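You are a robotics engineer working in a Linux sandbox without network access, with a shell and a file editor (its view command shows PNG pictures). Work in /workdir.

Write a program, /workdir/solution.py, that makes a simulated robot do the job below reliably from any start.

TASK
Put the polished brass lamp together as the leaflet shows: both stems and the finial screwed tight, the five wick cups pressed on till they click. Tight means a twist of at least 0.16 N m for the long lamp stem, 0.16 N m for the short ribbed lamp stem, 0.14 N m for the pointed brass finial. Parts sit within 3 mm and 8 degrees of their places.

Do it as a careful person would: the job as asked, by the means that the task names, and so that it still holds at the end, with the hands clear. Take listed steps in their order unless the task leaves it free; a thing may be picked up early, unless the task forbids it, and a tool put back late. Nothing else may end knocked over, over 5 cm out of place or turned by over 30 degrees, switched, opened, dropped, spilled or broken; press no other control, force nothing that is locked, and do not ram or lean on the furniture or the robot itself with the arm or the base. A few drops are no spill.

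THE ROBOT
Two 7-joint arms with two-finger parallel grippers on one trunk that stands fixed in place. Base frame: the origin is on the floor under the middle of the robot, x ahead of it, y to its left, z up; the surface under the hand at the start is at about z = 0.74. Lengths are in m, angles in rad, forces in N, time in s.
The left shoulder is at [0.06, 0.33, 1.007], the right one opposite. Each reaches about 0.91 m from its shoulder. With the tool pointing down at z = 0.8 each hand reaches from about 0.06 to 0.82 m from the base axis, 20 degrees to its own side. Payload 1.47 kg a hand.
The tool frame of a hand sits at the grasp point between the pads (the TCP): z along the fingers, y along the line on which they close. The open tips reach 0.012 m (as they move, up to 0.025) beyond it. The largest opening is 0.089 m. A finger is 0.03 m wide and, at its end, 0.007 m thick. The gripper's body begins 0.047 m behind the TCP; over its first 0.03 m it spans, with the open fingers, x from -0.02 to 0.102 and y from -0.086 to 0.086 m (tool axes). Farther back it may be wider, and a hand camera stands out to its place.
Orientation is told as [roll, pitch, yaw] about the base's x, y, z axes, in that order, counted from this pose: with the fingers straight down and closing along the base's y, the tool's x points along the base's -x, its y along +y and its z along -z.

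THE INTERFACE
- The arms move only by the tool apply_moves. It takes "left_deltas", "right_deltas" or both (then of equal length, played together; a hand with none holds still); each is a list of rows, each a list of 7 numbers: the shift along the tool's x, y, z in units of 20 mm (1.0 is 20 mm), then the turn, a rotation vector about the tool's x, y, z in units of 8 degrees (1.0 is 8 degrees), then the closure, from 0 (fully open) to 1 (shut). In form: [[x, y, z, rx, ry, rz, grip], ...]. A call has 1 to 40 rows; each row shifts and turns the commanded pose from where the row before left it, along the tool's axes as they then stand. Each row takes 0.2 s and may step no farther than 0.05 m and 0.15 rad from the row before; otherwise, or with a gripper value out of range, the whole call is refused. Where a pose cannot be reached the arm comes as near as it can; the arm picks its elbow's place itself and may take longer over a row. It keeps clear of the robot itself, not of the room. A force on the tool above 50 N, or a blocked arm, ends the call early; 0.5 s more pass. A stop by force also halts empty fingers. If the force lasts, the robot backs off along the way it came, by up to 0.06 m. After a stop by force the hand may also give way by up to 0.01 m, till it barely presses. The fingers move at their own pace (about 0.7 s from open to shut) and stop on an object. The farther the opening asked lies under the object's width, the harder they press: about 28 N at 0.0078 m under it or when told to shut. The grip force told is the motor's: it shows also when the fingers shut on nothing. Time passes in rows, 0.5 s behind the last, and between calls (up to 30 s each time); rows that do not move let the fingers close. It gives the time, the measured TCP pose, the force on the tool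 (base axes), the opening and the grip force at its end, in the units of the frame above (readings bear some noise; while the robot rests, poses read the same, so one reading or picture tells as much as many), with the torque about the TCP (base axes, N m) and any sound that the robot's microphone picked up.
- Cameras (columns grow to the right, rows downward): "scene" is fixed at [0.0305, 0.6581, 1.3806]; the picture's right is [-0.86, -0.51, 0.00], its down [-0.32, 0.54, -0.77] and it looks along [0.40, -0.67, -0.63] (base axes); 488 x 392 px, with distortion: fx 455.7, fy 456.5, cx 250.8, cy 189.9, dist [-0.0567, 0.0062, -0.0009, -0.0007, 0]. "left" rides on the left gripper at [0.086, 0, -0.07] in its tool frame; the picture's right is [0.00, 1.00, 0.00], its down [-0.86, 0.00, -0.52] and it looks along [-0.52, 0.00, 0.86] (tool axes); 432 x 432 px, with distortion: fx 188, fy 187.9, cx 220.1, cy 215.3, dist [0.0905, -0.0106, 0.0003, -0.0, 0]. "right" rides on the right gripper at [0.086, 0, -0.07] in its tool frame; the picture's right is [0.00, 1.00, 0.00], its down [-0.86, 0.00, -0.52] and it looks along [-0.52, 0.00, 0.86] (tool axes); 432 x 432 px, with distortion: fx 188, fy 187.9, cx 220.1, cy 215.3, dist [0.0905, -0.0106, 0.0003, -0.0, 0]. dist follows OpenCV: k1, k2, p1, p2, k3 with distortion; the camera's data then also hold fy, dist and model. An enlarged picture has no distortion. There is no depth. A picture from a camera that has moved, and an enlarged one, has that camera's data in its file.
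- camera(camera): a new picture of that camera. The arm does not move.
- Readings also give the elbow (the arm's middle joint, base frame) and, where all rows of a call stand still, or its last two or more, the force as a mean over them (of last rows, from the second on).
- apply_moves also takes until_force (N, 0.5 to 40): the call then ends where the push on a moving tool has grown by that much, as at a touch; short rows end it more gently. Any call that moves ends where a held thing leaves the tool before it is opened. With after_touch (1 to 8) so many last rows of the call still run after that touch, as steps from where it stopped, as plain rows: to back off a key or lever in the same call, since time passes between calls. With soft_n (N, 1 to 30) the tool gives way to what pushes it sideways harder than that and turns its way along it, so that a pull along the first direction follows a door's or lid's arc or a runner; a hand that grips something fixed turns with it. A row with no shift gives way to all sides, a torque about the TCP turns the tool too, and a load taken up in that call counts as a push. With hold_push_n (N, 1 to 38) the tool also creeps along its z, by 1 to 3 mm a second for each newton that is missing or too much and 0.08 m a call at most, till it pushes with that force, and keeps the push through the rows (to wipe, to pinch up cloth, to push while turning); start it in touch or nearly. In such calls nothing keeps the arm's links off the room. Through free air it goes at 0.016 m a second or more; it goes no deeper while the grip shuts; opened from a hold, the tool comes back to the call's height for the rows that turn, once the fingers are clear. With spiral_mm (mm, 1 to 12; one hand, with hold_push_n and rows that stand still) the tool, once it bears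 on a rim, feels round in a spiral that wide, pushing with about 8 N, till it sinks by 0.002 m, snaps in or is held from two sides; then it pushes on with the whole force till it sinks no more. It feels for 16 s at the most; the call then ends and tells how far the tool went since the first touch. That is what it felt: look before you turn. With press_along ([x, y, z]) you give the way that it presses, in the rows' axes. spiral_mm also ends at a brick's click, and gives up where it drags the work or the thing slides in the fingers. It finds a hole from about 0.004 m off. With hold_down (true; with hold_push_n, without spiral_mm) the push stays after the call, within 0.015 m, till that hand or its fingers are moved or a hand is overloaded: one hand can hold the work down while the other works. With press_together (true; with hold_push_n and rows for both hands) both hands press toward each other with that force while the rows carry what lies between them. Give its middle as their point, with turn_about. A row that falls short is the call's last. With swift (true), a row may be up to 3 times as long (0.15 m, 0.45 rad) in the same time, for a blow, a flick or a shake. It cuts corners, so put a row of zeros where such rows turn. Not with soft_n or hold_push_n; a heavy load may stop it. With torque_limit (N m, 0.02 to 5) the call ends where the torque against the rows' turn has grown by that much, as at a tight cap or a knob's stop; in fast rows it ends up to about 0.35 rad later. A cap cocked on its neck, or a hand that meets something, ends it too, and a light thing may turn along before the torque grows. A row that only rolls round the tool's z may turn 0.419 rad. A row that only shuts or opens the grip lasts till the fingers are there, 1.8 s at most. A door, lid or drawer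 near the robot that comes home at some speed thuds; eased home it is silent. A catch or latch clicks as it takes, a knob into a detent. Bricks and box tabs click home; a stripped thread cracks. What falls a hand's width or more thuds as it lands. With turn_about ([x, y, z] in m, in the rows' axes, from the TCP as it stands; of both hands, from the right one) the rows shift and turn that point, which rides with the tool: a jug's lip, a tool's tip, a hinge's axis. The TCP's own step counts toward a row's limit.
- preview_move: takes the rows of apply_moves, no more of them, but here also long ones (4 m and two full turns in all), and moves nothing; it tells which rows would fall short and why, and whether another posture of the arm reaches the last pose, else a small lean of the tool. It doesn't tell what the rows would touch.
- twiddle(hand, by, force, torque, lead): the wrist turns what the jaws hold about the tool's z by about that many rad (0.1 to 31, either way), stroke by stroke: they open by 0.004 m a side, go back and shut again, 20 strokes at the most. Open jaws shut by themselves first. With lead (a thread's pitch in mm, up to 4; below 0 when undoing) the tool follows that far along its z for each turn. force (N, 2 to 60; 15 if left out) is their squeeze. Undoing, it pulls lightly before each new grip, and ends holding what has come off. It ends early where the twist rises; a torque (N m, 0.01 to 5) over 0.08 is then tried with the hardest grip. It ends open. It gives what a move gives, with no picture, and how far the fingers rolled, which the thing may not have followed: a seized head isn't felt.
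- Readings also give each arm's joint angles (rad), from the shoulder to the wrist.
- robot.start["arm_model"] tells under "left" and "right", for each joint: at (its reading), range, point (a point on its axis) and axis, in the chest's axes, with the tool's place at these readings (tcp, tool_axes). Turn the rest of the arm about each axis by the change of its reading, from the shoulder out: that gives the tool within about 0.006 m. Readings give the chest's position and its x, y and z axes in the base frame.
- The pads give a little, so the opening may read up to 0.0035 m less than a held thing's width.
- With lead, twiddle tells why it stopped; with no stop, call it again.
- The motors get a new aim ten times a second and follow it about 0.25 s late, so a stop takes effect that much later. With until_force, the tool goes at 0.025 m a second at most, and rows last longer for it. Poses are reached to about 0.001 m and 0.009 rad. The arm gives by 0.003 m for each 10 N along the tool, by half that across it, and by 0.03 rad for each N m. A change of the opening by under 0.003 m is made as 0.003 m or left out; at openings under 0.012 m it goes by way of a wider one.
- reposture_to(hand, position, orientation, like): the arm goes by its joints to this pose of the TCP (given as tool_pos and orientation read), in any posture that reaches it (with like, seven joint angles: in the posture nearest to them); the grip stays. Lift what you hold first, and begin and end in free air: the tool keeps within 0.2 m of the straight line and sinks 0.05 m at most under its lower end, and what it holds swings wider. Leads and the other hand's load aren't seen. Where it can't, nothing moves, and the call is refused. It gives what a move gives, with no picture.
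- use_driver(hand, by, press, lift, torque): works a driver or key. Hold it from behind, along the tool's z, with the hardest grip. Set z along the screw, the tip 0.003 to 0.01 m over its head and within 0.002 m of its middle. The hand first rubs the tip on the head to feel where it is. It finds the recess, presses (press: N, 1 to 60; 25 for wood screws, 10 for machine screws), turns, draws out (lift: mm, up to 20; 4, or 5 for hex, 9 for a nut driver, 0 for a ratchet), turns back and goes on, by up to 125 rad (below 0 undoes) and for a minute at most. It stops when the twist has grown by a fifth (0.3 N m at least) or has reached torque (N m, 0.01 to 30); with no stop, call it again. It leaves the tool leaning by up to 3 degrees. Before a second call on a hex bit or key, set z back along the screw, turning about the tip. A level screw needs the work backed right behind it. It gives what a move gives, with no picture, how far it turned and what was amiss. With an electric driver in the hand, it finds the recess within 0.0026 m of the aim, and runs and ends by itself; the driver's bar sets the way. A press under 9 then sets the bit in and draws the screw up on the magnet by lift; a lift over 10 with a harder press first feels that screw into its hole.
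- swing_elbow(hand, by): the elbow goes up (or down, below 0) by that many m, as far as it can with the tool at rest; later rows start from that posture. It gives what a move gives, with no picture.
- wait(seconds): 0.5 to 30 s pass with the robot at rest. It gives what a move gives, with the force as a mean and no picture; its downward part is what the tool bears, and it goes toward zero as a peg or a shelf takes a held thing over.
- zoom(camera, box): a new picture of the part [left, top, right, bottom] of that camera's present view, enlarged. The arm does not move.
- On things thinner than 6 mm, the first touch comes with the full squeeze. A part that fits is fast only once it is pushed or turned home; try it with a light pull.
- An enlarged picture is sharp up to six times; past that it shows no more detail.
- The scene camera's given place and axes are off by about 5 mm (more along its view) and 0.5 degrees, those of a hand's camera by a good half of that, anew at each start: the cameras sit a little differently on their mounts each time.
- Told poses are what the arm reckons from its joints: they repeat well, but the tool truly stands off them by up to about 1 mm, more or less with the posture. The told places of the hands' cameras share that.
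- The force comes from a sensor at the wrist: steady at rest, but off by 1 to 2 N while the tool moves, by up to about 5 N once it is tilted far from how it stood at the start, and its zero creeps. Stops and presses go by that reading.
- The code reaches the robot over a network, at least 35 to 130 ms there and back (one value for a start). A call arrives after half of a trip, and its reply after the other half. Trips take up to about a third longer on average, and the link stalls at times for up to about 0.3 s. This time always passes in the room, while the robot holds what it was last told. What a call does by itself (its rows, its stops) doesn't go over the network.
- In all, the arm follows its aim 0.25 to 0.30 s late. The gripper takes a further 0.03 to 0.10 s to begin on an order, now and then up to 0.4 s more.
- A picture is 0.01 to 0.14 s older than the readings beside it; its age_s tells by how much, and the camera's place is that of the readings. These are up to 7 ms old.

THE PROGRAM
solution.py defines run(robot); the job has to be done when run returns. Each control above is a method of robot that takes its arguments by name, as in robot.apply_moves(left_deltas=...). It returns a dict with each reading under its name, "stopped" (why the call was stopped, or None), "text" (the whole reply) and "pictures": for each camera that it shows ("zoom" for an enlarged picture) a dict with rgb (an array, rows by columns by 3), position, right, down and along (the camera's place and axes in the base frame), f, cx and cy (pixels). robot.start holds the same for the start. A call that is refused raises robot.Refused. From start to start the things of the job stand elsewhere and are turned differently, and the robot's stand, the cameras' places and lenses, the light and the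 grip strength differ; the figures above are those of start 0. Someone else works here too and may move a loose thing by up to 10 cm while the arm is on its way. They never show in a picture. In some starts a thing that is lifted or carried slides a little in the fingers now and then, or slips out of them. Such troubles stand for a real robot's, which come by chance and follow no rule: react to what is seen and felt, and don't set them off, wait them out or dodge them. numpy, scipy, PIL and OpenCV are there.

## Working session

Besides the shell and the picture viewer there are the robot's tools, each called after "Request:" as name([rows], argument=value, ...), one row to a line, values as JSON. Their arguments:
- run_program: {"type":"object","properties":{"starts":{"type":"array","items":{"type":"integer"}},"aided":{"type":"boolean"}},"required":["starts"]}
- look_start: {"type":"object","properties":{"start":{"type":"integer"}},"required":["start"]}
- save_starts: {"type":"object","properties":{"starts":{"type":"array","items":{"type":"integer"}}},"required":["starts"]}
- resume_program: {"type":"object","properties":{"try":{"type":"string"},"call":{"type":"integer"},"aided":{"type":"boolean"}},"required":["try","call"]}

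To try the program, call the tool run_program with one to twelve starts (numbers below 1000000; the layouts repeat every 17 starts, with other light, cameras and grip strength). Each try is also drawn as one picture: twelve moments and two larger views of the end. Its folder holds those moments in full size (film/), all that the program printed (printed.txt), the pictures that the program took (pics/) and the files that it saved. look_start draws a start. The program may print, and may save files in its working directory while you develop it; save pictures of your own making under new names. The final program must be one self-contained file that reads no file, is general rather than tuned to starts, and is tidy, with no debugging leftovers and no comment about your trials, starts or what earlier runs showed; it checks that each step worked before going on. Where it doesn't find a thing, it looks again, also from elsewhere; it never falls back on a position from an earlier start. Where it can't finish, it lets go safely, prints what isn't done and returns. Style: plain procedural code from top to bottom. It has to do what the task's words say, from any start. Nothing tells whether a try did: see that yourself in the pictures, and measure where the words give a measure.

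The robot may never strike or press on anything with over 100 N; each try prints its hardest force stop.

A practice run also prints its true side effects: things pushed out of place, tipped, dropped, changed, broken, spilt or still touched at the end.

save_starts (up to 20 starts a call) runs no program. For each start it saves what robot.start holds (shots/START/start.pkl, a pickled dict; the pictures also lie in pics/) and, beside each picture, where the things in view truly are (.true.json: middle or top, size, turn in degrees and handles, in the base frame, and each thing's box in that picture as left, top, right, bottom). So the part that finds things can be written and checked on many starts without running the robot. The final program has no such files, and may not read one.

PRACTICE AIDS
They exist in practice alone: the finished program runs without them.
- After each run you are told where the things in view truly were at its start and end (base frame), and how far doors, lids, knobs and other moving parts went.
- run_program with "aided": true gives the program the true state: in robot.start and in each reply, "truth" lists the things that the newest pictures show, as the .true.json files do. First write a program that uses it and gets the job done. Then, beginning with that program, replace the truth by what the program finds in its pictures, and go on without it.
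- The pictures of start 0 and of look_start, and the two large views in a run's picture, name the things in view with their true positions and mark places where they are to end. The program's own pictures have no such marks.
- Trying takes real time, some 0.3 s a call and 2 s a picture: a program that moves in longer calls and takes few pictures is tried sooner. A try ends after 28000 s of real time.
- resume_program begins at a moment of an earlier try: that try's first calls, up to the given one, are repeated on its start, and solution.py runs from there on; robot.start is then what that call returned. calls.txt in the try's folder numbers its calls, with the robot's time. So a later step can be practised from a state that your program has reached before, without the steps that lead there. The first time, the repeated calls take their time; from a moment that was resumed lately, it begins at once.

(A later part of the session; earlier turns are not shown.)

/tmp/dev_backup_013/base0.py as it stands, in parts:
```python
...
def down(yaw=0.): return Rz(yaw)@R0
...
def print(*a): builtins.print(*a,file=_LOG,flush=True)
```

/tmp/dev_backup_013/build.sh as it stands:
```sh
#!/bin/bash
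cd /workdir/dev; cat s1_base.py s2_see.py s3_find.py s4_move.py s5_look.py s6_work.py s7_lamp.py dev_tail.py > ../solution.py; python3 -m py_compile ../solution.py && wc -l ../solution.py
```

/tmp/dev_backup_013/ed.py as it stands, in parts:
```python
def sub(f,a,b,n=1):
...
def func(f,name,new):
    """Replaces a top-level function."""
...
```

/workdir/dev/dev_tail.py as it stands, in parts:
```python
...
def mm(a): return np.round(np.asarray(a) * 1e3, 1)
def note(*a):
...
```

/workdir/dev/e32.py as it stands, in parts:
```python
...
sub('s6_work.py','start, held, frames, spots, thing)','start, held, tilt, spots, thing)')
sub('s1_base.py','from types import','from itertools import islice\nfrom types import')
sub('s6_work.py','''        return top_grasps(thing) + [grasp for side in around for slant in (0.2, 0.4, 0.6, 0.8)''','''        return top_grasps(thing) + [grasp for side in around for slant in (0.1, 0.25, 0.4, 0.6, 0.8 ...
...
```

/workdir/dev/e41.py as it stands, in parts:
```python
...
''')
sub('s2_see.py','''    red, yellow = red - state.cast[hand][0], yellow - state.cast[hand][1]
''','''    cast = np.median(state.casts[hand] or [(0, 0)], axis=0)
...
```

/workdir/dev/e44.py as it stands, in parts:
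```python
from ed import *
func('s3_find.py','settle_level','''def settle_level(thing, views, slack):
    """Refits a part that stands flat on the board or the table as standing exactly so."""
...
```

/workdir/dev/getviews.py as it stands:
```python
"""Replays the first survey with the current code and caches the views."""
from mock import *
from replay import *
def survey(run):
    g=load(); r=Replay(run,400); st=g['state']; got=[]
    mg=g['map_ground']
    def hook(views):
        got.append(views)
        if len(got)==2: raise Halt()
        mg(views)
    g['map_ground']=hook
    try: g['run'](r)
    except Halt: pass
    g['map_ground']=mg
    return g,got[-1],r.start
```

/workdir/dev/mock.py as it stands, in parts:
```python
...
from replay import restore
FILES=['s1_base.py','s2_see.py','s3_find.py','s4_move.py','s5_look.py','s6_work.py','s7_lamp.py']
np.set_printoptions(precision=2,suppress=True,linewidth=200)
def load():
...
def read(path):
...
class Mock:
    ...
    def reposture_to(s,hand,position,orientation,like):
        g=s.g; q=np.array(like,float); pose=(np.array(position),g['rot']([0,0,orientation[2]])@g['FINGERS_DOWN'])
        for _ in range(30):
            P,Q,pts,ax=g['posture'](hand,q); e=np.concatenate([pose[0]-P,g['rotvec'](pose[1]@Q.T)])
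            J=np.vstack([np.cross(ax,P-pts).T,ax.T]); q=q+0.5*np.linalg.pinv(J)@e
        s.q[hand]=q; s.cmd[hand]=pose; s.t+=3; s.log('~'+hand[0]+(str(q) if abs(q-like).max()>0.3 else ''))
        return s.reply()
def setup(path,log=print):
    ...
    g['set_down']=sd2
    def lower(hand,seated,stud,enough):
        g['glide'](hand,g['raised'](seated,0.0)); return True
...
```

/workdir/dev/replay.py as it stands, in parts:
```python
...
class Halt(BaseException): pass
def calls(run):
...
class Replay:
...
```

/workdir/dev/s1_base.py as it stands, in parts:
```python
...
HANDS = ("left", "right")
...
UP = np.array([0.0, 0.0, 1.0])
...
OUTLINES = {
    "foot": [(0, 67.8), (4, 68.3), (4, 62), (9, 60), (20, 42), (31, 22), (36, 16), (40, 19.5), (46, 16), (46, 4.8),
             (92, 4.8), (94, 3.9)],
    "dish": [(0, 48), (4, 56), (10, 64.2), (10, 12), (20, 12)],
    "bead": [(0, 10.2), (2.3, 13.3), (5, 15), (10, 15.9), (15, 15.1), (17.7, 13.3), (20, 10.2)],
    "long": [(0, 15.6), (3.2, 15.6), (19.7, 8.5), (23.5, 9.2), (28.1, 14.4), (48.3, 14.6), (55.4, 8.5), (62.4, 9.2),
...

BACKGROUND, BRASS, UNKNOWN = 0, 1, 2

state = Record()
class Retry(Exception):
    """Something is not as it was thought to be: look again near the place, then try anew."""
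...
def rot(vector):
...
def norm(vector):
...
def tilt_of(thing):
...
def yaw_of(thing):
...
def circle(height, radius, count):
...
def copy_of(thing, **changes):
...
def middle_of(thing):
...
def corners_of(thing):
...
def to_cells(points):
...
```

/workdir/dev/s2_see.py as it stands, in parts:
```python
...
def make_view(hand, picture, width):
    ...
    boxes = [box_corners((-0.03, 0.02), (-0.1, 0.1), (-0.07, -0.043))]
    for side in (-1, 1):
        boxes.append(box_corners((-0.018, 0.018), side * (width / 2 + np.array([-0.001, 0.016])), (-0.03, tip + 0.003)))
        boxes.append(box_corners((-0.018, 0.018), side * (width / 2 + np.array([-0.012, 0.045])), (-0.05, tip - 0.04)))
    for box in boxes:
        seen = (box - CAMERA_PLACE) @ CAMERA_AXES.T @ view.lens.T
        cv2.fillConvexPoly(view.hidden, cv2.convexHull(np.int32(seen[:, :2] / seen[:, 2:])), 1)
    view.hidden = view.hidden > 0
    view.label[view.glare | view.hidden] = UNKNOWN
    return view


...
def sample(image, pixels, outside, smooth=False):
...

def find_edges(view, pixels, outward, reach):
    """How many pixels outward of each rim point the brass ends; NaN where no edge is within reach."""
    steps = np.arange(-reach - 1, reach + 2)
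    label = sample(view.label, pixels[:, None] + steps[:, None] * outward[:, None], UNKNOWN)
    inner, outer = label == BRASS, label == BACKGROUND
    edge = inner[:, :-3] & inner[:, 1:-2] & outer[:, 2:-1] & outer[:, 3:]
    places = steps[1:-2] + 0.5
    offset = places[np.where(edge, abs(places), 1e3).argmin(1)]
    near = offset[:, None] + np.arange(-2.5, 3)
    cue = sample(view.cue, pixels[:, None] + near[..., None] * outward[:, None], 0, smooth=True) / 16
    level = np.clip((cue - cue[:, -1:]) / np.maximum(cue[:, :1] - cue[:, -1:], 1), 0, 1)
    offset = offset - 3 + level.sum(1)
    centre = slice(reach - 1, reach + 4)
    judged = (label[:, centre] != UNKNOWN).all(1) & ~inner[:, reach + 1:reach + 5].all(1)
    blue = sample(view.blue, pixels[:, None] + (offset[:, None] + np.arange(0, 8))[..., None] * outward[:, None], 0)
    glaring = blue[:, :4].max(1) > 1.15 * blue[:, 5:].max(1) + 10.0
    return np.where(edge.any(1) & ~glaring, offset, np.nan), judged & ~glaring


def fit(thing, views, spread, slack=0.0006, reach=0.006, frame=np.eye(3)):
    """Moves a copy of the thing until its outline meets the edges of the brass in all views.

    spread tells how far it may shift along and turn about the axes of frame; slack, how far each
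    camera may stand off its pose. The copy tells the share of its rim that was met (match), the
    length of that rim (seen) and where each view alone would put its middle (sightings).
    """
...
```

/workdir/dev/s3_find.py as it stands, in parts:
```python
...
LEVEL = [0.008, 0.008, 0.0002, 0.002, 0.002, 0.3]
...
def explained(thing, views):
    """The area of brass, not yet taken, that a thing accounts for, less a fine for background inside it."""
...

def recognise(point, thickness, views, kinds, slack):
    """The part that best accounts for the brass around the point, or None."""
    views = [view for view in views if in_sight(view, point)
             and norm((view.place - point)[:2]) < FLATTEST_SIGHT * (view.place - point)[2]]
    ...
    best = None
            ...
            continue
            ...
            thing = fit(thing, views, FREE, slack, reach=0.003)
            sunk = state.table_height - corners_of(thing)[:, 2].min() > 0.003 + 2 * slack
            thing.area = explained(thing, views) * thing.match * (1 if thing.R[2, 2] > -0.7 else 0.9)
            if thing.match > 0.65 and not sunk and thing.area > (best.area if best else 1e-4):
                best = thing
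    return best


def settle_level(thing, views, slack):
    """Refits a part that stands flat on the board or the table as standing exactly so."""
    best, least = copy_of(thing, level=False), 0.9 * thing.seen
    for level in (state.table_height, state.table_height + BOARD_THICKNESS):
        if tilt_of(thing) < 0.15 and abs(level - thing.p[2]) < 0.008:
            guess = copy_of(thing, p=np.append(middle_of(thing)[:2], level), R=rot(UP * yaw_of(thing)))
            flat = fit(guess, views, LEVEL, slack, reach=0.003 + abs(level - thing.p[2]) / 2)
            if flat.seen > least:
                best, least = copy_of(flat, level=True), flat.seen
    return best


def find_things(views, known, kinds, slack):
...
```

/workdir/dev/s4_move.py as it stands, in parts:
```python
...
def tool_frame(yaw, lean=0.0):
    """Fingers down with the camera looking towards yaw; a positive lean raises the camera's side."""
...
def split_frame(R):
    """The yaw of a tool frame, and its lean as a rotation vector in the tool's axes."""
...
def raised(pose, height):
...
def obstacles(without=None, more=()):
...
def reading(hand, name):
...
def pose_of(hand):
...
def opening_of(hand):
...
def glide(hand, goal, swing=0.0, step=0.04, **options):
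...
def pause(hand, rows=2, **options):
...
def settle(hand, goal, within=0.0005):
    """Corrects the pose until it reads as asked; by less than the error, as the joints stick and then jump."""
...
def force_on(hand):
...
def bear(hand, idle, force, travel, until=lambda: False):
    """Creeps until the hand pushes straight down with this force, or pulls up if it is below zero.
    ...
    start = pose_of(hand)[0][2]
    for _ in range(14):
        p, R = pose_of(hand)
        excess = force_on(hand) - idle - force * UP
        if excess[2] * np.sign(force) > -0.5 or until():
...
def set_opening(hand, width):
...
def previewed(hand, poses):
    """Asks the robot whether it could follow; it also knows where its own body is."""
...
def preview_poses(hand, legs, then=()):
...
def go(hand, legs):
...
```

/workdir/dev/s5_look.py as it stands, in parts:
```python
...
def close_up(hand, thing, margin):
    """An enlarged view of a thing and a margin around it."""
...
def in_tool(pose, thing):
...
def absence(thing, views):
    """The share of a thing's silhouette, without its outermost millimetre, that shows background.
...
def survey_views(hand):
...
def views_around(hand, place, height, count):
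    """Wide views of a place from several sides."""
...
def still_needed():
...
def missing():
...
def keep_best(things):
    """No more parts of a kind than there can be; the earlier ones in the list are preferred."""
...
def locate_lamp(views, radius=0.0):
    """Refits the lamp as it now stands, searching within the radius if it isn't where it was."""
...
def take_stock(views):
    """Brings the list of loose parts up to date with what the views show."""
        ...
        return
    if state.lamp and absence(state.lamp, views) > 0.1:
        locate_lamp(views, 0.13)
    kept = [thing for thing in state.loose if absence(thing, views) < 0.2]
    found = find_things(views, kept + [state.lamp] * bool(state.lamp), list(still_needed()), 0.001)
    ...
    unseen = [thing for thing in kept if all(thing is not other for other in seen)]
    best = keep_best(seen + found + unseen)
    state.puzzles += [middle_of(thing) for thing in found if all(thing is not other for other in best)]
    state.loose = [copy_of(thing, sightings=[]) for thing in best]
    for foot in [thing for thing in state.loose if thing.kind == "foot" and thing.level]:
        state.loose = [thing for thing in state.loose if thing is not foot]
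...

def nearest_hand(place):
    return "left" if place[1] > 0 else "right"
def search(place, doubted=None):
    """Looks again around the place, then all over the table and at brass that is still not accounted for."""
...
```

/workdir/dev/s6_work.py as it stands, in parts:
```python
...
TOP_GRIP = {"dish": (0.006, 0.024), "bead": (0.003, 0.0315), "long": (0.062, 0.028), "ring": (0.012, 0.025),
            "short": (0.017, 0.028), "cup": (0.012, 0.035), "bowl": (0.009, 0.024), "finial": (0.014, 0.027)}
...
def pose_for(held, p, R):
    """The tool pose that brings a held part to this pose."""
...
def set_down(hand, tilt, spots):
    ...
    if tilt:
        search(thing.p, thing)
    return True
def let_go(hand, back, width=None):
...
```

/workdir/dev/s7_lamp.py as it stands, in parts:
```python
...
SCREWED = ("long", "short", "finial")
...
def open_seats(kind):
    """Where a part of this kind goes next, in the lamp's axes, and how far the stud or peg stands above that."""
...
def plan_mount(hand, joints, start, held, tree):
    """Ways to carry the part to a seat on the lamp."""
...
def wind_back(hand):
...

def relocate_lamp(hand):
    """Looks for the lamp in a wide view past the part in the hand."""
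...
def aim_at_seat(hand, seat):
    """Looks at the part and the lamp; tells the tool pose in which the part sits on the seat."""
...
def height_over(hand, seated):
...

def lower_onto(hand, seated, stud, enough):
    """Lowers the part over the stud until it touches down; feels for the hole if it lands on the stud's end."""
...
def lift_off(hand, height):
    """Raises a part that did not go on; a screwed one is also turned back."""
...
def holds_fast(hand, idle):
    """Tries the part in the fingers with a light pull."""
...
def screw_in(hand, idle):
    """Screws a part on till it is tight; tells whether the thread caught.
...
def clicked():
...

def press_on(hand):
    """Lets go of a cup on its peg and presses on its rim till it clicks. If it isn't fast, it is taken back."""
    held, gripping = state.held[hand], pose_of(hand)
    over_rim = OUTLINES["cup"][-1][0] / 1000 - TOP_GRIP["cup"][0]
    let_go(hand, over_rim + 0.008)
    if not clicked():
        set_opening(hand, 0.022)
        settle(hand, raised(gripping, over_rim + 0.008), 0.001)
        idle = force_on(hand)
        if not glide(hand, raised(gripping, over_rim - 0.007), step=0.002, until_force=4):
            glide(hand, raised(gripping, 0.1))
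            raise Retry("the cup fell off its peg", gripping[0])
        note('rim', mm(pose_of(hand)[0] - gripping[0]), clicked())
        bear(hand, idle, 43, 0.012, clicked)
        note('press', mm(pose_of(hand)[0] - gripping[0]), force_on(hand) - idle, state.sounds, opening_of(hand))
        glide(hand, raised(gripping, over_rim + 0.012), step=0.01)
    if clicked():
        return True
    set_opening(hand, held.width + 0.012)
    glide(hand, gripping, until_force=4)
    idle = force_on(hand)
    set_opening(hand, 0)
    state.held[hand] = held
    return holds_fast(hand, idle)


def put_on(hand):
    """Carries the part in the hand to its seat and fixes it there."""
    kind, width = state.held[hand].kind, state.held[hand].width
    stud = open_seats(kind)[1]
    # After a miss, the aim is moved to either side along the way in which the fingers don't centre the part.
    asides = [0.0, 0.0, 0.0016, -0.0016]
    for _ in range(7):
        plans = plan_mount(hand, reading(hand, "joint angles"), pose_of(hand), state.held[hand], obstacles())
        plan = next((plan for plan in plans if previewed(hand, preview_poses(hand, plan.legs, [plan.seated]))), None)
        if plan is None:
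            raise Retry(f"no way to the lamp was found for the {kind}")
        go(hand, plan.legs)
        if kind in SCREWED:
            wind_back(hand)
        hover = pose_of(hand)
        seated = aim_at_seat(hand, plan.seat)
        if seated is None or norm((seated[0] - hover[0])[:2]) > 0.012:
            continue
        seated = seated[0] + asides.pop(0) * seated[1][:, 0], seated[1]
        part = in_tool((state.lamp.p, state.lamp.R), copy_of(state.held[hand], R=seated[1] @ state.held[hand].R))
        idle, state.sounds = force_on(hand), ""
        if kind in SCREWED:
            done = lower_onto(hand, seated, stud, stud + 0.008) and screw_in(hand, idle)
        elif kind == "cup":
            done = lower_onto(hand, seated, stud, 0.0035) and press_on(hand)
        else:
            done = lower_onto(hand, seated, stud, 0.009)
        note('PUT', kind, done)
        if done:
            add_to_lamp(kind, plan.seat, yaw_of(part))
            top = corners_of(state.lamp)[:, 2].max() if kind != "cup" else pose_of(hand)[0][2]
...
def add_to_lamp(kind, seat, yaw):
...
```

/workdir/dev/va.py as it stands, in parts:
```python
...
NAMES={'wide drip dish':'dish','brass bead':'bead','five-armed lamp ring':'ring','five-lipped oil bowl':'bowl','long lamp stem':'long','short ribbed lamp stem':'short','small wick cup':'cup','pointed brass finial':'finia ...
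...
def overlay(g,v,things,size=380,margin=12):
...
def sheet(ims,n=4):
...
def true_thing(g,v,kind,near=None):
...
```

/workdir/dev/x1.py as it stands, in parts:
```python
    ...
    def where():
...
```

```bash
cd /workdir/dev; cat > c12a.py <<'EOF'
"""Collects the close-ups of upright parts (before the pick, and in the hand) into one file."""
from va import *
import re
out=[]
for f in sorted(glob.glob('/workdir/runs/01[56]_*/dev.txt')):
    run=f.split('/')[3]; want={}; kind=None
    for l in open(f):
        w=l.split()
        if len(w)<3 or '/' not in w[0]: continue
        if w[1]=='PICK': kind=w[3]; plain=' s ' not in l
        if w[1] in('close','load') and plain and 'ERR' in l and re.search(r't\d+/[0-3]\b',l): want[int(w[0].split('/')[1])]=(w[1],kind,l.strip())
    snaps=sorted(glob.glob(f'/workdir/runs/{run}/snap_*.gz'))
    if not snaps or not want: continue
    d=read(snaps[0]); last=None; truth=None
    for i,(n,k,q) in enumerate(calls(run)):
        if 'left_tool_pos' in q: last={a:b for a,b in q.items() if a not in('pictures','truth','text')}
        truth=q.get('truth') or truth
        if i in want and n=='zoom' and (want[i][1]=='cup' or i%3==0):
            out.append(dict(run=run,call=i,what=want[i][0],kind=want[i][1],line=want[i][2],pic=q['pictures']['zoom'],hand=k['camera'],reading=last,truth=truth,mount=d['mount'],casts=d.get('casts') or {h:[d['cast'][h]] for h in d['cast']},th=d['table_height']))
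pickle.dump(out,open('/tmp/closeups.pkl','wb')); print(len(out))
EOF
time python3 c12a.py; ls -la /tmp/closeups.pkl
cat > c12.py <<'EOF'
from va import *
import collections
g=load(); st=g['state']; st.shapes=g['SHAPES']; rng=np.random.default_rng(0); res=collections.defaultdict(list)
D=pickle.load(open('/tmp/closeups.pkl','rb')); rows=[]
for d in D:
    st.mount,st.casts,st.table_height=d['mount'],d['casts'],d['th']; h=d['hand']; st.reading=d['reading']
    v=g['make_view'](h,{**d['pic'],'rgb':cv2.imdecode(d['pic']['rgb'],1)},d['reading'][h+'_grip_width']); v.truth=d['truth']
    p,R=g['pose_of'](h); t=true_thing(g,v,d['kind'],p-[0,0,0.1 if d['what']=='close' else 0.025]); k=d['kind']
    if k in('ring','bowl'): continue
    base=np.array(t['centre'])-g['SHAPES'][k].middle-[0,0,0.001]
    noise=rng.normal(size=3)*[0.001,0.001,0]
    if d['what']=='close':
        th=g['new_thing'](k,base+noise,np.eye(3)); f=g['fit'](g['fit'](th,[v],g['LEVEL'],0.0002),[v],g['LEVEL'],0.0002,0.002)
    else:
        th=g['new_thing'](k,base+R@[noise[0]*0.4,0,noise[1]],np.eye(3)); f=g['fit'](th,[v],[0.0004,0.0003,0.002,0.003,0.004,0.003],0.0004,0.004,R)
    e=(f.p-base)@R*1e3
    res[d['what'],k=='cup'].append((*e,f.match,f.seen,g['absence'](f,[v]))); rows.append((d['run'],d['call'],d['what'],k,e,f.match,f.seen))
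for k,r in sorted(res.items()):
    r=np.array(r); print(k,len(r),'mean',r[:,:3].mean(0),'sd',r[:,:3].std(0),'max',abs(r[:,:3]).max(0),'match',np.percentile(r[:,3],[0,5,50]),'seen',np.percentile(r[:,4],[0,5,50])*1e3,'rejected',((r[:,3]<0.6)|(r[:,4]<0.025)).sum(),'abs max',r[:,5].max().round(3))
pickle.dump(rows,open('/tmp/c12rows.pkl','wb'))
EOF
time python3 c12.py
```

```text
352
-rw-r--r-- 1 agent agent 86088680 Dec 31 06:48 /tmp/closeups.pkl
('close', False) 27 mean [-0.34 -0.19 -0.03] sd [0.65 0.4  0.08] max [1.41 1.17 0.3 ] match [0.69 0.75 0.96] seen [ 69.    72.75 100.5 ] rejected 0 abs max 0.034
('close', True) 117 mean [-0.59 -0.13  0.  ] sd [0.52 0.46 0.03] max [1.71 1.61 0.13] match [0.34 0.64 0.84] seen [18.  24.9 78. ] rejected 7 abs max 0.022
('load', False) 32 mean [-0.12 -0.02 -0.09] sd [0.32 0.15 0.91] max [0.75 0.4  3.26] match [0.19 0.53 0.91] seen [ 4.5   6.98 24.75] rejected 16 abs max 0.009
('load', True) 151 mean [0.   0.02 0.25] sd [0.39 0.12 1.25] max [1.42 0.41 4.18] match [0.   0.33 0.8 ] seen [ 0.    3.75 12.  ] rejected 108 abs max 0.007
real	0m2.413s
user	0m1.135s
sys	0m0.788s

real	0m9.252s
user	0m9.115s
sys	0m0.304s
```

```bash
cd /workdir/dev; mkdir -p bak16 && cp s?_*.py bak16/; cat > e50.py <<'EOF'
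from ed import *
sub('s2_see.py','''    view.label[view.glare | view.hidden] = UNKNOWN
''','''    view.label[view.glare] = np.where(patches[view.glare] > 0, SHINE, UNKNOWN)
    view.label[view.hidden] = UNKNOWN
''')
sub('s1_base.py','BACKGROUND, BRASS, UNKNOWN = 0, 1, 2','BACKGROUND, BRASS, SHINE, UNKNOWN = range(4)')
func('s2_see.py','find_edges','''def find_edges(view, pixels, outward, reach):
    """How many pixels outward of each rim point the brass ends; NaN where no edge is within reach.

    Also tells which points can be judged. The edge is placed by its yellowness or, where it shines white, by its blue.
    """
    def profile(image, steps, outside=0, smooth=False):
        return sample(image, pixels[:, None] + steps[..., None] * outward[:, None], outside, smooth)

    steps = np.arange(-reach - 1, reach + 2)
    label = profile(view.label, steps, UNKNOWN)
    inner, outer = (label == BRASS) | (label == SHINE), label == BACKGROUND
    edge = inner[:, :-3] & inner[:, 1:-2] & outer[:, 2:-1] & outer[:, 3:]
    places = steps[1:-2] + 0.5
    nearest = np.where(edge, abs(places), 1e3).argmin(1)
    white = label[np.arange(len(label)), nearest + 1] == SHINE
    near = places[nearest, None] + np.arange(-2.5, 3)
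    cue = profile(view.cue, near, smooth=True) / 16
    cue[white] = np.maximum.accumulate(profile(view.blue, near + 1, smooth=True)[white, ::-1], 1)[:, ::-1]
    level = np.clip((cue - cue[:, -1:]) / np.maximum(cue[:, :1] - cue[:, -1:], 1), 0, 1)
    offset = places[nearest] - 3 + white + level.sum(1)
    judged = (label[:, reach - 1:reach + 4] < SHINE).all(1) & ~inner[:, reach + 1:reach + 5].all(1)
    blue = profile(view.blue, offset[:, None] + np.arange(8))
    glaring = (blue[:, :4].max(1) > 1.15 * blue[:, 5:].max(1) + 10.0) & ~white
    return np.where(edge.any(1) & ~glaring, offset, np.nan), judged & ~glaring
''')
EOF
python3 e50.py; python3 c12.py
```

```text
('close', False) 27 mean [-0.35 -0.17 -0.04] sd [0.65 0.4  0.09] max [1.41 1.17 0.35] match [0.69 0.75 0.97] seen [ 70.5  78.  100.5] rejected 0 abs max 0.034
('close', True) 117 mean [-0.52 -0.07  0.01] sd [0.5  0.45 0.03] max [1.59 1.56 0.13] match [0.68 0.77 0.87] seen [ 69.   79.5 100.5] rejected 0 abs max 0.022
('load', False) 32 mean [-0.16 -0.06 -0.08] sd [0.32 0.15 0.72] max [0.65 0.41 1.82] match [0.19 0.53 0.93] seen [ 4.5   9.45 27.75] rejected 15 abs max 0.004
('load', True) 151 mean [ 0.    0.02 -0.14] sd [0.39 0.12 0.87] max [1.42 0.41 2.88] match [0.   0.52 0.86] seen [ 0.    3.75 15.  ] rejected 108 abs max 0.007
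```

```bash
cd /workdir/dev; cat > c13.py <<'EOF'
"""Whole first survey replayed with the current code: errors against the truth."""
from va import *
def one(run):
    g=load(); r=Replay(run,400); st=g['state']
    def halt(): raise Halt()
    g['find_all']=halt; t0=time.process_time()
    try: g['run'](r)
    except Halt: pass
    except AssertionError as e: return f'{run} diverged {e}'
    E=[]; bad=[]
    for t in st.loose+[st.lamp]:
        m=g['middle_of'](t); x=min([x for x in r.start['truth'] if NAMES.get(x['name'])==t.kind],key=lambda x:np.linalg.norm(m-x['centre']))
        e=(m-x['centre'])*1e3; dt=np.degrees(g['tilt_of'](t))-x.get('tilt',0)
        if t.kind not in('ring','bowl'): E.append([*e,t.match])
        if abs(dt)>5 or (np.linalg.norm(e)>3 and t.kind not in('ring','bowl')): bad.append((t.kind,e.round(1).tolist(),round(dt),x.get('tilt')))
    E=np.array(E)
    return f'{run} n={len(st.loose)+1} rms {np.sqrt((E[:,:3]**2).mean(0))} match {E[:,3].min():.2f} {E[:,3].mean():.2f} cpu {time.process_time()-t0:.0f} {bad}'
if __name__=='__main__':
    from multiprocessing import Pool
    with Pool(2) as p:
        for x in p.imap(one,sys.argv[1:]): print(x,flush=True)
EOF
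R=$(cd ../runs; ls -d 016_*); time python3 c13.py $R
```

```text
016_start47 diverged (111, 'apply_moves', 'preview_move')
016_start52 n=14 rms [0.57 1.06 0.48] match 0.78 0.91 cpu 44 []
016_start53 n=14 rms [0.49 0.42 0.49] match 0.82 0.92 cpu 45 []
016_start54 n=14 rms [0.47 0.54 1.11] match 0.88 0.93 cpu 43 []
016_start55 n=14 rms [0.37 0.35 0.5 ] match 0.81 0.89 cpu 43 [('bead', [-0.6, 0.2, -0.2], 10, 0)]
016_start56 n=14 rms [0.98 0.5  0.99] match 0.81 0.90 cpu 48 []
016_start57 n=14 rms [0.7  0.46 0.76] match 0.81 0.92 cpu 43 []
016_start58 n=14 rms [0.21 0.23 0.39] match 0.85 0.92 cpu 47 []
016_start62 n=14 rms [0.48 0.26 0.71] match 0.83 0.91 cpu 45 []
016_start85 n=14 rms [0.63 0.31 0.93] match 0.78 0.91 cpu 40 []
Trying again: the arm fell short
real	3m41.530s
user	7m8.715s
sys	0m1.230s
```

```bash
cd /workdir/dev; mkdir -p /tmp/new && cp s1_base.py s2_see.py /tmp/new/ && cp bak16/s1_base.py bak16/s2_see.py . ; R=$(cd ../runs; ls -d 016_*); timeout 560 python3 c13.py $R; cp /tmp/new/*.py .; grep -c SHINE s1_base.py s2_see.py
```

```text
016_start47 n=14 rms [0.34 0.54 0.82] match 0.66 0.90 cpu 41 []
016_start52 n=14 rms [0.57 1.09 0.54] match 0.77 0.90 cpu 41 []
016_start53 n=14 rms [0.49 0.43 0.59] match 0.81 0.91 cpu 41 []
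016_start54 n=14 rms [0.47 0.55 1.16] match 0.82 0.92 cpu 41 []
016_start55 n=14 rms [0.35 0.36 0.47] match 0.76 0.89 cpu 40 [('bead', [-0.5, 0.1, -0.2], 10, 0)]
016_start56 n=14 rms [0.95 0.5  0.99] match 0.80 0.90 cpu 42 []
016_start57 n=14 rms [0.73 0.52 0.79] match 0.81 0.91 cpu 41 []
016_start58 n=14 rms [0.22 0.26 0.38] match 0.84 0.92 cpu 42 []
016_start62 n=14 rms [0.48 0.26 0.68] match 0.82 0.92 cpu 42 []
016_start85 n=14 rms [0.63 0.3  0.94] match 0.77 0.91 cpu 40 []
s1_base.py:1
s2_see.py:4
```

```bash
cd /workdir/dev; python3 - <<'EOF'
from ed import *
sub('s3_find.py','tilt_of(thing) < 0.15 and','tilt_of(thing) < 0.3 and')
EOF
python3 c4.py 016_start47; python3 c13.py 016_start55; head -5 ../runs/016_start47/dev.txt | cut -c1-600; W=260 ./lg 016_start56 0 2000 'load\|lamp\|twist\|stroke\|gripped\|absence\|close\|reposture\|first\|pull\|lowered\|rim\|press\|SOUND\|down\|spiral' | awk '/PUT short/{f=1} f' | head -50
```

```text
016_start47 14 bad [('bead', array([ 0.27, -0.43,  0.76]), np.float64(0.362), np.float64(0.9)), ('ring', array([0.3 , 0.14, 0.76]), np.float64(0.005), np.float64(0.87))] puzzles []
016_start55 n=14 rms [0.41 0.36 0.51] match 0.77 0.89 cpu 38 []
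45/58 reposture left 0 [-0.583 -0.545 0.016 2.25 0.01 1.44 -0.571]
77/107 calib 40 0.271 [2.5 3.7 5.5 6.3 0.3 2.4 -2.8 3.2 -2 -6.8 2.6 -4.6 -1.1]
122/139 reposture right 0 [-0.585 -0.543 0.019 2.24 0.007 1.44 -0.571]
143/167 calib 116 0.219 [2.6 2.6 5.4 3.7 -0.1 1.4 -2.8 3.3 -2.1 -7.1 2.7 -5 -0.9]
143/167 calib 117 0.22 [2.7 2.5 5.4 3.5 -0.1 1.4 -2.7 3.2 -2.1 -7.2 2.6 -5.1 -0.9]
840/697 PUT short True
854/704 PICK right cup [0.332 -0.096 0.764] t 0
919/745 PUT cup True
929/751 PICK left cup [0.291 0.045 0.764] t 0.001
998/799 PUT cup True
1008/807 PICK right cup [0.311 -0.154 0.764] t 0
1074/847 PUT cup True
1084/854 PICK left cup [0.301 -0.225 0.764] t 0.001
1092/860 RETRY the cup is not where it was
1108/882 stock ((cup, [0.301 -0.224 0.764], 0, True, 0.979), (cup, [0.404 0.015 0.756], 95, False, 0.768)) missing ()
1108/882 PICK left cup [0.301 -0.224 0.764] t 0
1123/891 RETRY the cup is not where it was
1142/914 stock ((cup, [0.301 -0.224 0.764], 0, True, 0.931), (cup, [0.404 0.016 0.757], 95, False, 0.778)) missing ()
1142/914 PICK left cup [0.301 -0.224 0.764] t 0
1157/923 RETRY the cup is not where it was
1174/946 stock ((cup, [0.301 -0.224 0.764], 0, True, 0.967), (cup, [0.404 0.016 0.757], 96, False, 0.904)) missing ()
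1174/946 PICK left cup [0.301 -0.224 0.764] t 0
1189/955 RETRY the cup is not where it was
1206/977 stock ((cup, [0.301 -0.225 0.764], 4, False, 0.964), (cup, [0.404 0.015 0.757], 95, False, 0.768)) missing (finial)
1244/1027 stock ((finial, [0.459 -0.172 0.768], 0, True, 0.861)) missing ()
1250/1030 PICK left cup [0.301 -0.225 0.764] t 0.071
1268/1042 RETRY the fingers missed the cup
1286/1064 stock ((cup, [0.318 -0.276 0.767], 8, False, 1)) missing ()
1286/1064 PICK right cup [0.384 -0.292 0.764] t 0
1327/1101 PUT cup True
1336/1107 PICK right cup [0.318 -0.276 0.767] t 0.132
1403/1151 PUT cup True
1413/1157 PICK right bowl [0.493 -0.331 0.757] t 0.31
1463/1184 PUT bowl True
1467/1187 PICK right finial [0.459 -0.172 0.768] t 0.001
1509/1218 PUT finial False
1534/1232 PUT finial False
1558/1245 PUT finial False
1718/1349 PUT finial True
1744/1384 inspect 3 ((foot, 0.001), (dish, 0), (bead, 0), (long, 0), (ring, 0), (bead, 0), (short, 0), (cup, 0), (cup, 0), (cup, 0.002), (cup, 0), (cup, 0.003), (bowl, 0.001), (finial, 0))
1752/1388 END real 5295 s cpu 76 s (356244)
```

```bash
cd /workdir/dev; W=200 ./lg 016_start56 1187 1290 'twist\|stroke \|reposture' | head -40; grep -c "PUT .* False" ../runs/016*/dev.txt; grep -h "PUT .* False" ../runs/01[56]*/dev.txt | awk '{print $3}' | sort | uniq -c
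```

```text
1467/1187 PICK right finial [0.459 -0.172 0.768] t 0.001
1473/1193 close [-6.4 -0.7 -0] ax 0 m 0.81 0.076 abs 0 ERR[-3.5 0.3 -12.3] t0/0
1482/1200 gripped 26.8  [1.1 -0.1 -0.3] [0.2 0.2 0]
1482/1201 absence 0.037 ERR[-3.5 0.3 -12.3] t0/0
1493/1210 load [-0.2 0 -3.6] ax [0 -0] m 1 0.018 abs 0 ERR[5 0.7 -8.2] t0/0 was ERR[4.8 0.6 -11.8] t0/0
1493/1210 load [-2.4 -0 -1.3] ax [-0.017 0] m 0.786 0.016 abs 0 ERR[7.6 1.1 -10.5] t1/0 was ERR[4.8 0.6 -11.8] t0/0
1493/1211 lamp [1.5 -0.1] yaw 0.02 m 0.849 0.423 abs 0.001 ERR[1.6 0.9 -1] t0/0
1499/1214 lowered -2.2 of 8 [0 0.5] [-0.4 -0.1 0.1]
1506/1215 first stroke 4.61 False [0.3 -1.2 3.4] [-0.16 -0.06 0] idle [0.4 0.4 -1.1]
1509/1218 pull False 3.2 [0 0.2 -1.7]
1509/1218 PUT finial False
1518/1224 load [-0.2 -0 -3.1] ax [0 -0] m 1 0.018 abs 0 ERR[4.6 2.4 -8.9] t0/0 was ERR[4.5 2.4 -12] t0/0
1518/1224 load [-2.3 -0.1 -0.6] ax [0.006 0] m 0.857 0.018 abs 0 ERR[6.3 3.5 -11.3] t1/0 was ERR[4.5 2.4 -12] t0/0
1518/1225 lamp [-0.9 -0.3] yaw 0.002 m 0.858 0.446 abs 0.003 ERR[0.8 0.7 -0.9] t0/0
1523/1228 lowered 0 of 8 [0.2 0.1] [-0.3 0 0.1]
1531/1229 first stroke 4.95 False [-0.4 -1.2 3.3] [-0.1 -0.04 0.01] idle [-0.4 0.1 -1.4]
1534/1232 pull False 3.9 [0 0.1 -1.4]
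1534/1232 PUT finial False
1542/1238 load [-0.1 -0 -1.3] ax [0 -0] m 1 0.018 abs 0 ERR[4.1 2.4 -9.1] t0/0 was ERR[4.1 2.4 -10.4] t0/0
1542/1238 load [-1.9 -0.1 1.1] ax [-0.015 0.001] m 0.75 0.018 abs 0 ERR[6 3.6 -11.5] t1/0 was ERR[4.1 2.4 -10.4] t0/0
1542/1239 lamp [0.2 0.2] yaw 0.001 m 0.857 0.448 abs 0.003 ERR[1 0.9 -0.9] t0/0
1547/1241 lowered -0.1 of 8 [-0.2 0.3] [-0.9 0.1 0.1]
1555/1242 first stroke 4.94 False [-1.9 0.4 3.3] [-0.02 -0.05 0] idle [0 0.3 -1.2]
1558/1245 pull False 3.6 [-0.4 0.4 -1.2]
1558/1245 PUT finial False
1566/1251 load [0.1 0 1.1] ax [-0 -0] m 0.714 0.015 abs 0 ERR[4.2 2.7 -7.7] t0/0 was ERR[4.3 2.7 -6.6] t0/0
1566/1251 load [0.1 0.1 2.5] ax [-0.026 -0.003] m 0.8 0.018 abs 0 ERR[4.7 3.1 -9.1] t2/0 was ERR[4.3 2.7 -6.6] t0/0
1566/1252 lamp [-0.1 -0.3] yaw -0 m 0.861 0.436 abs 0.003 ERR[0.9 0.6 -0.8] t0/0
1573/1257 lowered 3.3 of 8 [1.5 0.2] [2.5 2.6 -0.5]
1581/1258 first stroke 4.94 False [-3 3.2 0] [-0.03 -0.07 0.01] idle [-0.3 0.8 -1]
1584/1261 pull True 0 [-2.2 2.8 -4.4]
../runs/016_start47/dev.txt:24
../runs/016_start52/dev.txt:0
../runs/016_start53/dev.txt:0
../runs/016_start54/dev.txt:0
../runs/016_start55/dev.txt:0
../runs/016_start56/dev.txt:3
../runs/016_start57/dev.txt:0
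../runs/016_start58/dev.txt:0
../runs/016_start62/dev.txt:0
../runs/016_start85/dev.txt:0
     24 cup
      6 finial
```

```bash
cd /workdir/dev; cat > c14.py <<'EOF'
from getviews import *
from va import overlay,sheet
g,views,start=survey('016_start47'); st=g['state']; g['map_ground'](views)
print([ (t['centre'],t.get('tilt')) for t in start['truth'] if 'cup' in t['name']])
point=np.array([0.266,-0.434,0.76])
for v in views:
    v.taken=np.zeros(v.label.shape,bool); v.worth=(((v.label==1)|v.glare)&~v.hidden).astype(np.int8)-2*(v.label==0).astype(np.int8)
vs=[v for v in views if g['in_sight'](v,point) and np.linalg.norm((v.place-point)[:2])<1.7*(v.place-point)[2]]
vs=sorted(vs,key=lambda v:np.linalg.norm(v.place-point))[:5]; print(len(vs),[v.place for v in vs])
best={}
for kind in('cup','bead'):
    for guess in g['guesses'](kind,point,vs[:3]):
        t=g['fit'](guess,vs,g['FREE'],0.001,reach=0.008); t=g['fit'](t,vs,g['FREE'],0.001,reach=0.003)
        a=g['explained'](t,vs)*1e6
        print(kind,g['middle_of'](t)*1e3,round(np.degrees(g['tilt_of'](t))),round(t.match,2),round(t.seen,3),round(a),round(a*t.match),round(g['corners_of'](t)[:,2].min(),4))
        if a*t.match>best.get(kind,(0,))[0]: best[kind]=(a*t.match,t)
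ims=[]
for v in vs:
    v.rgb=np.array([[60,60,60],[255,200,0],[255,255,255],[255,0,255]],np.uint8)[v.label]; ims.append(overlay(g,v,[best['cup'][1],best['bead'][1]],size=300))
sheet(ims,5)
EOF
python3 c14.py
```

```text
[([0.284, -0.023, 0.765], 0), ([0.3, -0.163, 0.765], 0), ([0.379, -0.448, 0.753], 0), ([0.264, -0.435, 0.753], 0), ([0.357, -0.39, 0.765], 0)]
2 [array([ 0.25, -0.27,  1.11]), array([ 0.55, -0.14,  1.11])]
cup [ 263.59 -436.82  750.19] 5 0.8 0.177 2065 1657 0.7364
cup [ 262.22 -443.3   751.86] 44 0.75 0.17 1980 1482 0.7349
cup [ 262.26 -443.43  752.03] 45 0.76 0.176 1970 1506 0.7351
cup [ 260.83 -441.86  750.19] 36 0.75 0.154 2013 1503 0.7333
cup [ 261.7  -434.21  759.61] 66 0.55 0.098 1631 898 0.7444
cup [ 262.66 -443.5   752.75] 47 0.69 0.153 1949 1353 0.7359
cup [ 261.74 -434.23  759.65] 67 0.62 0.106 1623 1011 0.7446
cup [ 266.88 -433.21  767.24] 154 0.64 0.138 1603 1024 0.7475
bead [ 265.6  -433.23  764.23] 17 0.89 0.114 1956 1749 0.7517
bead [ 265.53 -433.33  764.09] 41 0.88 0.099 1953 1719 0.7495
bead [ 265.51 -433.43  763.96] 36 0.88 0.104 1956 1730 0.7499
bead [ 265.43 -433.34  763.74] 135 0.86 0.092 1807 1552 0.7489
```

```bash
cd /workdir/dev; cat > e51.py <<'EOF'
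from ed import *
# ---- levels
sub('s3_find.py','''def recognise(''','''def levels_near(point, reach):
    """The height of the table, of the board, or both, as they occur within reach of the point."""
    floors = state.floor[to_cells(point + circle(0, reach * 1000, 12))] - state.floor.min()
    return state.table_height + np.unique(floors)


def recognise(''')
sub('s3_find.py','''            sunk = state.table_height - corners_of(thing)[:, 2].min() > 0.003 + 2 * slack
            thing.area = explained(thing, views) * thing.match * (1 if thing.R[2, 2] > -0.7 else 0.9)
''','''            lowest, levels = corners_of(thing)[:, 2].min(), levels_near(middle_of(thing), thing.shape.middle[2] + 0.015)
            sunk = state.table_height - lowest > 0.003 + 2 * slack
            rests = levels.min() - 0.006 < lowest < levels.max() + 0.006
            thing.area = explained(thing, views) * thing.match * (1 if thing.R[2, 2] > -0.7 else 0.9) * (1 if rests else 0.8)
''')
func('s3_find.py','settle_level','''def settle_level(thing, views, slack):
    """Refits a part that stands flat on the board or the table as standing exactly so."""
    best, least = copy_of(thing, level=False), 0.9 * thing.seen
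    levels = levels_near(middle_of(thing), 0.014)
    for level in levels if tilt_of(thing) < 0.3 else []:
        if abs(level - thing.p[2]) < 0.016 / len(levels):
            guess = copy_of(thing, p=np.append(middle_of(thing)[:2], level), R=rot(UP * yaw_of(thing)))
            flat = fit(guess, views, LEVEL, slack, reach=0.003 + abs(level - thing.p[2]) / 2)
            if flat.seen > least * (1 if len(levels) > 1 or tilt_of(thing) > 0.1 else 0.8):
                best, least = copy_of(flat, level=True), flat.seen
    return best
''')
# ---- stock
sub('s5_look.py','''    if state.lamp and absence(state.lamp, views) > 0.1:
        locate_lamp(views, 0.13)
''','''    if state.lamp:
        locate_lamp(views, 0.13 if absence(state.lamp, views) > 0.1 else 0.01)
''')
sub('s5_look.py','''    best = keep_best(seen + found + unseen)
    state.puzzles += [middle_of(thing) for thing in found if all(thing is not other for other in best)]
    state.loose = [copy_of(thing, sightings=[]) for thing in best]
''','''    # Where there are too many of a kind, one of them has been mistaken.
    kinds = [thing.kind for thing in seen + found]
    state.puzzles += [middle_of(thing) for thing in found + seen if kinds.count(thing.kind) > still_needed()[thing.kind]]
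    state.loose = [copy_of(thing, sightings=[]) for thing in keep_best(seen + found + unseen)]
''')
func('s5_look.py','nearest_hand','''def look_afresh(place, height, count):
    """Forgets what was thought to be at the place, and takes stock around it."""
    hand = HANDS[bool(place[1] < 0)]
    if abs(place[1]) < 0.1 and not all(state.parked.values()):
        hand = HANDS[state.parked["left"]]
    views = views_around(hand, place, height, count) or views_around(HANDS[hand == "left"], place, height, count)
    if views:
        state.loose = [thing for thing in state.loose if norm((middle_of(thing) - place)[:2]) > 0.015]
        take_stock(views)
''')
func('s5_look.py','search','''def search(place):
    """Looks again around the place, then all over the table and at brass that is still not accounted for."""
    if not state.surveyed:
        return
    if place is not None:
        look_afresh(place, 0.24, 2)
    for hand in sorted(HANDS, key=lambda hand: state.parked[hand]):
        if missing():
            take_stock(list(survey_views(hand)))
            for spot in state.puzzles[:4]:
                if missing():
                    look_afresh(spot, 0.17, 3)
''')
sub('s6_work.py','search(thing.p, thing)','search(middle_of(thing))')
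sub('s4_move.py','''    for _ in range(14):
        p, R = pose_of(hand)
        excess''','''    for _ in range(30):
        p, R = pose_of(hand)
        excess''')
# ---- at the lamp
func('s7_lamp.py','lower_onto','''def lower_onto(hand, seated):
    """Lowers the part over its stud or peg, feeling for the hole if it lands on the end. Tells whether it is down."""
    kind = state.held[hand].kind
    stud = open_seats(kind)[1]
    enough = stud + 0.008 if kind in SCREWED else 0.0035 if kind == "cup" else 0.009
    above = raised(seated, stud + 0.005)
    if not glide(hand, above, until_force=5):
        settle(hand, above)
        glide(hand, raised(seated, -0.006), step=0.003, until_force=5)
    note('lowered', mm(height_over(hand, seated)), 'of', stud * 1e3, mm(pose_of(hand)[0] - seated[0])[:2], reading(hand, 'wrist_force'))
    if enough < height_over(hand, seated) < stud + 0.005 and not clicked():
        pause(hand, 2, hold_push_n=9, spiral_mm=5)
        note('spiral', mm(height_over(hand, seated)), mm(pose_of(hand)[0] - seated[0])[:2], state.reading['stopped'], [k for k in state.reading['text'].split('\\n') if 'spiral' in k or 'touch' in k])
        glide(hand, (np.append(pose_of(hand)[0][:2], seated[0][2] - 0.006), seated[1]), step=0.003, until_force=5)
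        note('lowered again', mm(height_over(hand, seated)), reading(hand, 'wrist_force'))
    return height_over(hand, seated) <= enough + 0.0015 or clicked()
''')
func('s7_lamp.py','press_on','''def press_on(hand):
    """Lets go of a cup on its peg and presses on its rim till it clicks."""
    over_rim = OUTLINES["cup"][-1][0] / 1000 - TOP_GRIP["cup"][0]
    rim = raised(pose_of(hand), over_rim)
    let_go(hand, over_rim + 0.008)
    if not clicked():
        set_opening(hand, 0.027)
        settle(hand, raised(rim, 0.008), 0.001)
        idle = force_on(hand)
        if glide(hand, raised(rim, -0.007), step=0.002, until_force=4):
            note('rim', mm(pose_of(hand)[0] - rim[0]), clicked())
            bear(hand, idle, 43, 0.012, clicked)
            note('press', mm(pose_of(hand)[0] - rim[0]), force_on(hand) - idle, state.sounds, opening_of(hand))
        # The first way up is partly spent on the give of the arm.
        for _ in range(2):
            glide(hand, raised(rim, 0.012), step=0.01)
    if not clicked():
        raise Retry("the cup did not click", rim[0])


def grip_on_seat(hand, held, seat, height):
    """Feels for a part that has left the fingers. Tells whether it is on its seat; it is then held there."""
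    frame = tool_frame(split_frame(pose_of(hand)[1])[0])
    state.held[hand] = None
    set_opening(hand, held.width + 0.016)
    glide(hand, (np.append(pose_of(hand)[0][:2], height), frame), step=0.01)
    refit_lamp(hand)
    seated = pose_for(held, state.lamp.p + state.lamp.R @ seat, frame @ held.R)
    above = raised(seated, height - seated[0][2])
    if not glide(hand, above, until_force=4):
        settle(hand, above, 0.001)
        glide(hand, raised(seated, 0.002), until_force=4)
    set_opening(hand, 0)
    note('on seat', held.kind, mm(height_over(hand, seated)), opening_of(hand), held.width)
    if abs(opening_of(hand) - held.width) < 0.004 and height_over(hand, seated) < 0.009:
        state.held[hand] = held
        return True
    let_go(hand, height - pose_of(hand)[0][2], held.width)
    return False


def fasten(hand, seat, seated):
    """Lowers the part onto its seat and makes it fast there, or else lifts it off again. Tells whether it is on."""
    held, height, idle = state.held[hand], pose_of(hand)[0][2], force_on(hand)
    state.sounds = ""
    try:
        done = lower_onto(hand, seated)
        if done and held.kind in SCREWED:
            done = screw_in(hand, idle)
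        elif done and held.kind == "cup":
            press_on(hand)
    except Retry as error:
        note('MISHAP', str(error))
        if not grip_on_seat(hand, held, seat, height):
            raise
        done = screw_in(hand, idle) if held.kind in SCREWED else held.kind != "cup" or holds_fast(hand, idle)
    if not done:
        lift_off(hand, height)
    return done
''')
func('s7_lamp.py','put_on','''def put_on(hand):
    """Carries the part in the hand to its seat and fixes it there."""
    kind, width = state.held[hand].kind, state.held[hand].width
    # After a miss, the aim is moved to either side along the way in which the fingers don't centre the part.
    asides = [0.0, 0.0, 0.0016, -0.0016]
    for _ in range(7):
        plans = plan_mount(hand, reading(hand, "joint angles"), pose_of(hand), state.held[hand], obstacles())
        plan = next((plan for plan in plans if previewed(hand, preview_poses(hand, plan.legs, [plan.seated]))), None)
        if plan is None:
            raise Retry(f"no way to the lamp was found for the {kind}")
        go(hand, plan.legs)
        if kind in SCREWED:
            wind_back(hand)
        seated = aim_at_seat(hand, plan.seat)
        if seated is None or norm((seated[0] - pose_of(hand)[0])[:2]) > 0.012:
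            continue
        seated = seated[0] + asides.pop(0) * seated[1][:, 0], seated[1]
        part = in_tool((state.lamp.p, state.lamp.R), copy_of(state.held[hand], R=seated[1] @ state.held[hand].R))
        done = fasten(hand, plan.seat, seated)
        note('PUT', kind, done)
        if done:
            add_to_lamp(kind, plan.seat, yaw_of(part))
            top = corners_of(state.lamp)[:, 2].max() if kind != "cup" else seated[0][2] + 0.026
            let_go(hand, top + 0.042 - pose_of(hand)[0][2], width)
            refit_lamp(hand)
            return
        if not asides:
            break
    raise Retry(f"the {kind} did not go on")
''')
sub('s7_lamp.py','''def relocate_lamp(hand):''','''def refit_lamp(hand):
    """The lamp slides and turns a little on the felt while parts are put on."""
    pause(hand, 1)
    locate_lamp([close_up(hand, state.lamp, 0.03)], 0.04)


def relocate_lamp(hand):''')
sub('mock.py',"def lower(hand,seated,stud,enough):","def lower(hand,seated):")
EOF
python3 e51.py; ./build.sh; python3 c4.py 016_start47; grep -n "nearest_hand" s?_*.py; grep -h " lamp " ../runs/016_start5[2-5]/dev.txt | awk '{print $8,$9,$10,$11}' | sort -k2 | head -12
```

```text
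2092 ../solution.py
016_start47 14 bad [('bead', array([ 0.27, -0.43,  0.76]), np.float64(0.362), np.float64(0.9))] puzzles []
0.988 0.119 abs 0
1 0.122 abs 0
1 0.136 abs 0
1 0.143 abs 0
0.897 0.158 abs 0.009
0.54 0.162 abs 0.027
0.796 0.164 abs 0.023
0.495 0.165 abs 0.056
0.552 0.166 abs 0.026
0.937 0.177 abs 0
1 0.182 abs 0
0.82 0.184 abs 0.002
```

```bash
cd /workdir/dev; cat > e52.py <<'EOF'
from ed import *
sub('s3_find.py','''            lowest, levels = corners_of(thing)[:, 2].min(), levels_near(middle_of(thing), thing.shape.middle[2] + 0.015)
            sunk = state.table_height - lowest > 0.003 + 2 * slack
            rests = levels.min() - 0.006 < lowest < levels.max() + 0.006
            thing.area = explained(thing, views) * thing.match * (1 if thing.R[2, 2] > -0.7 else 0.9) * (1 if rests else 0.8)
''','''            sunk = state.table_height - corners_of(thing)[:, 2].min() > 0.003 + 2 * slack
            thing.area = explained(thing, views) * thing.match * plausibility(thing)
''')
sub('s3_find.py','''def recognise(''','''def plausibility(thing):
    """Parts seldom lie upside down, and they neither float over the ground nor sink into it."""
    lowest, middle = corners_of(thing)[:, 2].min(), middle_of(thing)
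    rests = levels_near(middle, thing.shape.middle[2] + 0.015)[0] - 0.006 < lowest < levels_near(middle, 0.006)[-1] + 0.006
    return (1 if thing.R[2, 2] > -0.7 else 0.9) * (1 if rests else 0.8)


def recognise(''')
EOF
python3 e52.py; python3 c4.py 016_start47;  R=$(cd ../runs; ls -d 016_start47 016_start56 015_*); time python3 c13.py $R
```

```text
016_start47 14 bad [] puzzles []
015_start30 diverged (111, 'apply_moves', 'preview_move')
015_start31 n=14 rms [0.4  0.83 0.56] match 0.85 0.91 cpu 44 []
015_start32 n=14 rms [0.72 0.37 0.38] match 0.84 0.92 cpu 41 []
015_start33 diverged (130, 'zoom', 'apply_moves')
015_start38 n=14 rms [0.51 0.5  0.37] match 0.77 0.89 cpu 43 []
015_start39 n=14 rms [0.53 0.39 0.56] match 0.82 0.91 cpu 43 []
015_start40 n=14 rms [0.89 0.53 0.73] match 0.81 0.91 cpu 45 []
015_start42 diverged (122, 'zoom', 'apply_moves')
015_start44 n=14 rms [0.47 1.41 1.04] match 0.79 0.90 cpu 50 []
015_start45 n=14 rms [0.56 0.49 0.7 ] match 0.84 0.92 cpu 51 []
016_start47 n=14 rms [0.36 0.52 0.73] match 0.67 0.90 cpu 40 []
016_start56 n=14 rms [0.98 0.5  0.99] match 0.81 0.90 cpu 42 []
Trying again: the arm fell short
real	4m6.549s
user	8m6.986s
sys	0m1.157s
```

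```bash
cd /workdir/dev; python3 - <<'EOF'
from ed import *
sub('s3_find.py','if flat.seen > least * (1 if len(levels) > 1 or tilt_of(thing) > 0.1 else 0.8):','if flat.seen > least:')
EOF
./build.sh; (timeout 280 python3 c4.py $(cd ../runs; ls -d 015_start3*) > /tmp/a.txt 2>&1 &) ; timeout 280 python3 c4.py $(cd ../runs; ls -d 015_start4* 016_start85) > /tmp/b.txt 2>&1; sleep 20; cat /tmp/a.txt /tmp/b.txt | cut -c1-250
```

```text
2097 ../solution.py
015_start30 14 bad [('ring', array([0.3 , 0.15, 0.76]), np.float64(0.006), np.float64(0.85)), ('bead', array([ 0.26, -0.44,  0.75]), np.float64(0.369), np.float64(0.71))] puzzles []
015_start31 14 bad [('ring', array([0.4 , 0.34, 0.76]), np.float64(0.006), np.float64(0.84))] puzzles []
015_start32 14 bad [('ring', array([0.31, 0.34, 0.76]), np.float64(0.005), np.float64(0.84))] puzzles []
015_start33 14 bad [] puzzles []
015_start38 14 bad [('ring', array([0.45, 0.2 , 0.76]), np.float64(0.005), np.float64(0.83))] puzzles []
015_start40 14 bad [('ring', array([0.29, 0.35, 0.76]), np.float64(0.006), np.float64(0.87))] puzzles []
015_start42 14 bad [] puzzles []
015_start44 14 bad [('ring', array([0.35, 0.36, 0.76]), np.float64(0.006), np.float64(0.86))] puzzles []
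015_start45 14 bad [('ring', array([0.3 , 0.34, 0.76]), np.float64(0.006), np.float64(0.86))] puzzles []
016_start85 14 bad [('ring', array([0.3 , 0.24, 0.76]), np.float64(0.006), np.float64(0.85)), ('finial', array([ 0.43, -0.1 ,  0.77]), np.float64(0.304), np.float64(0.74))] puzzles []
```

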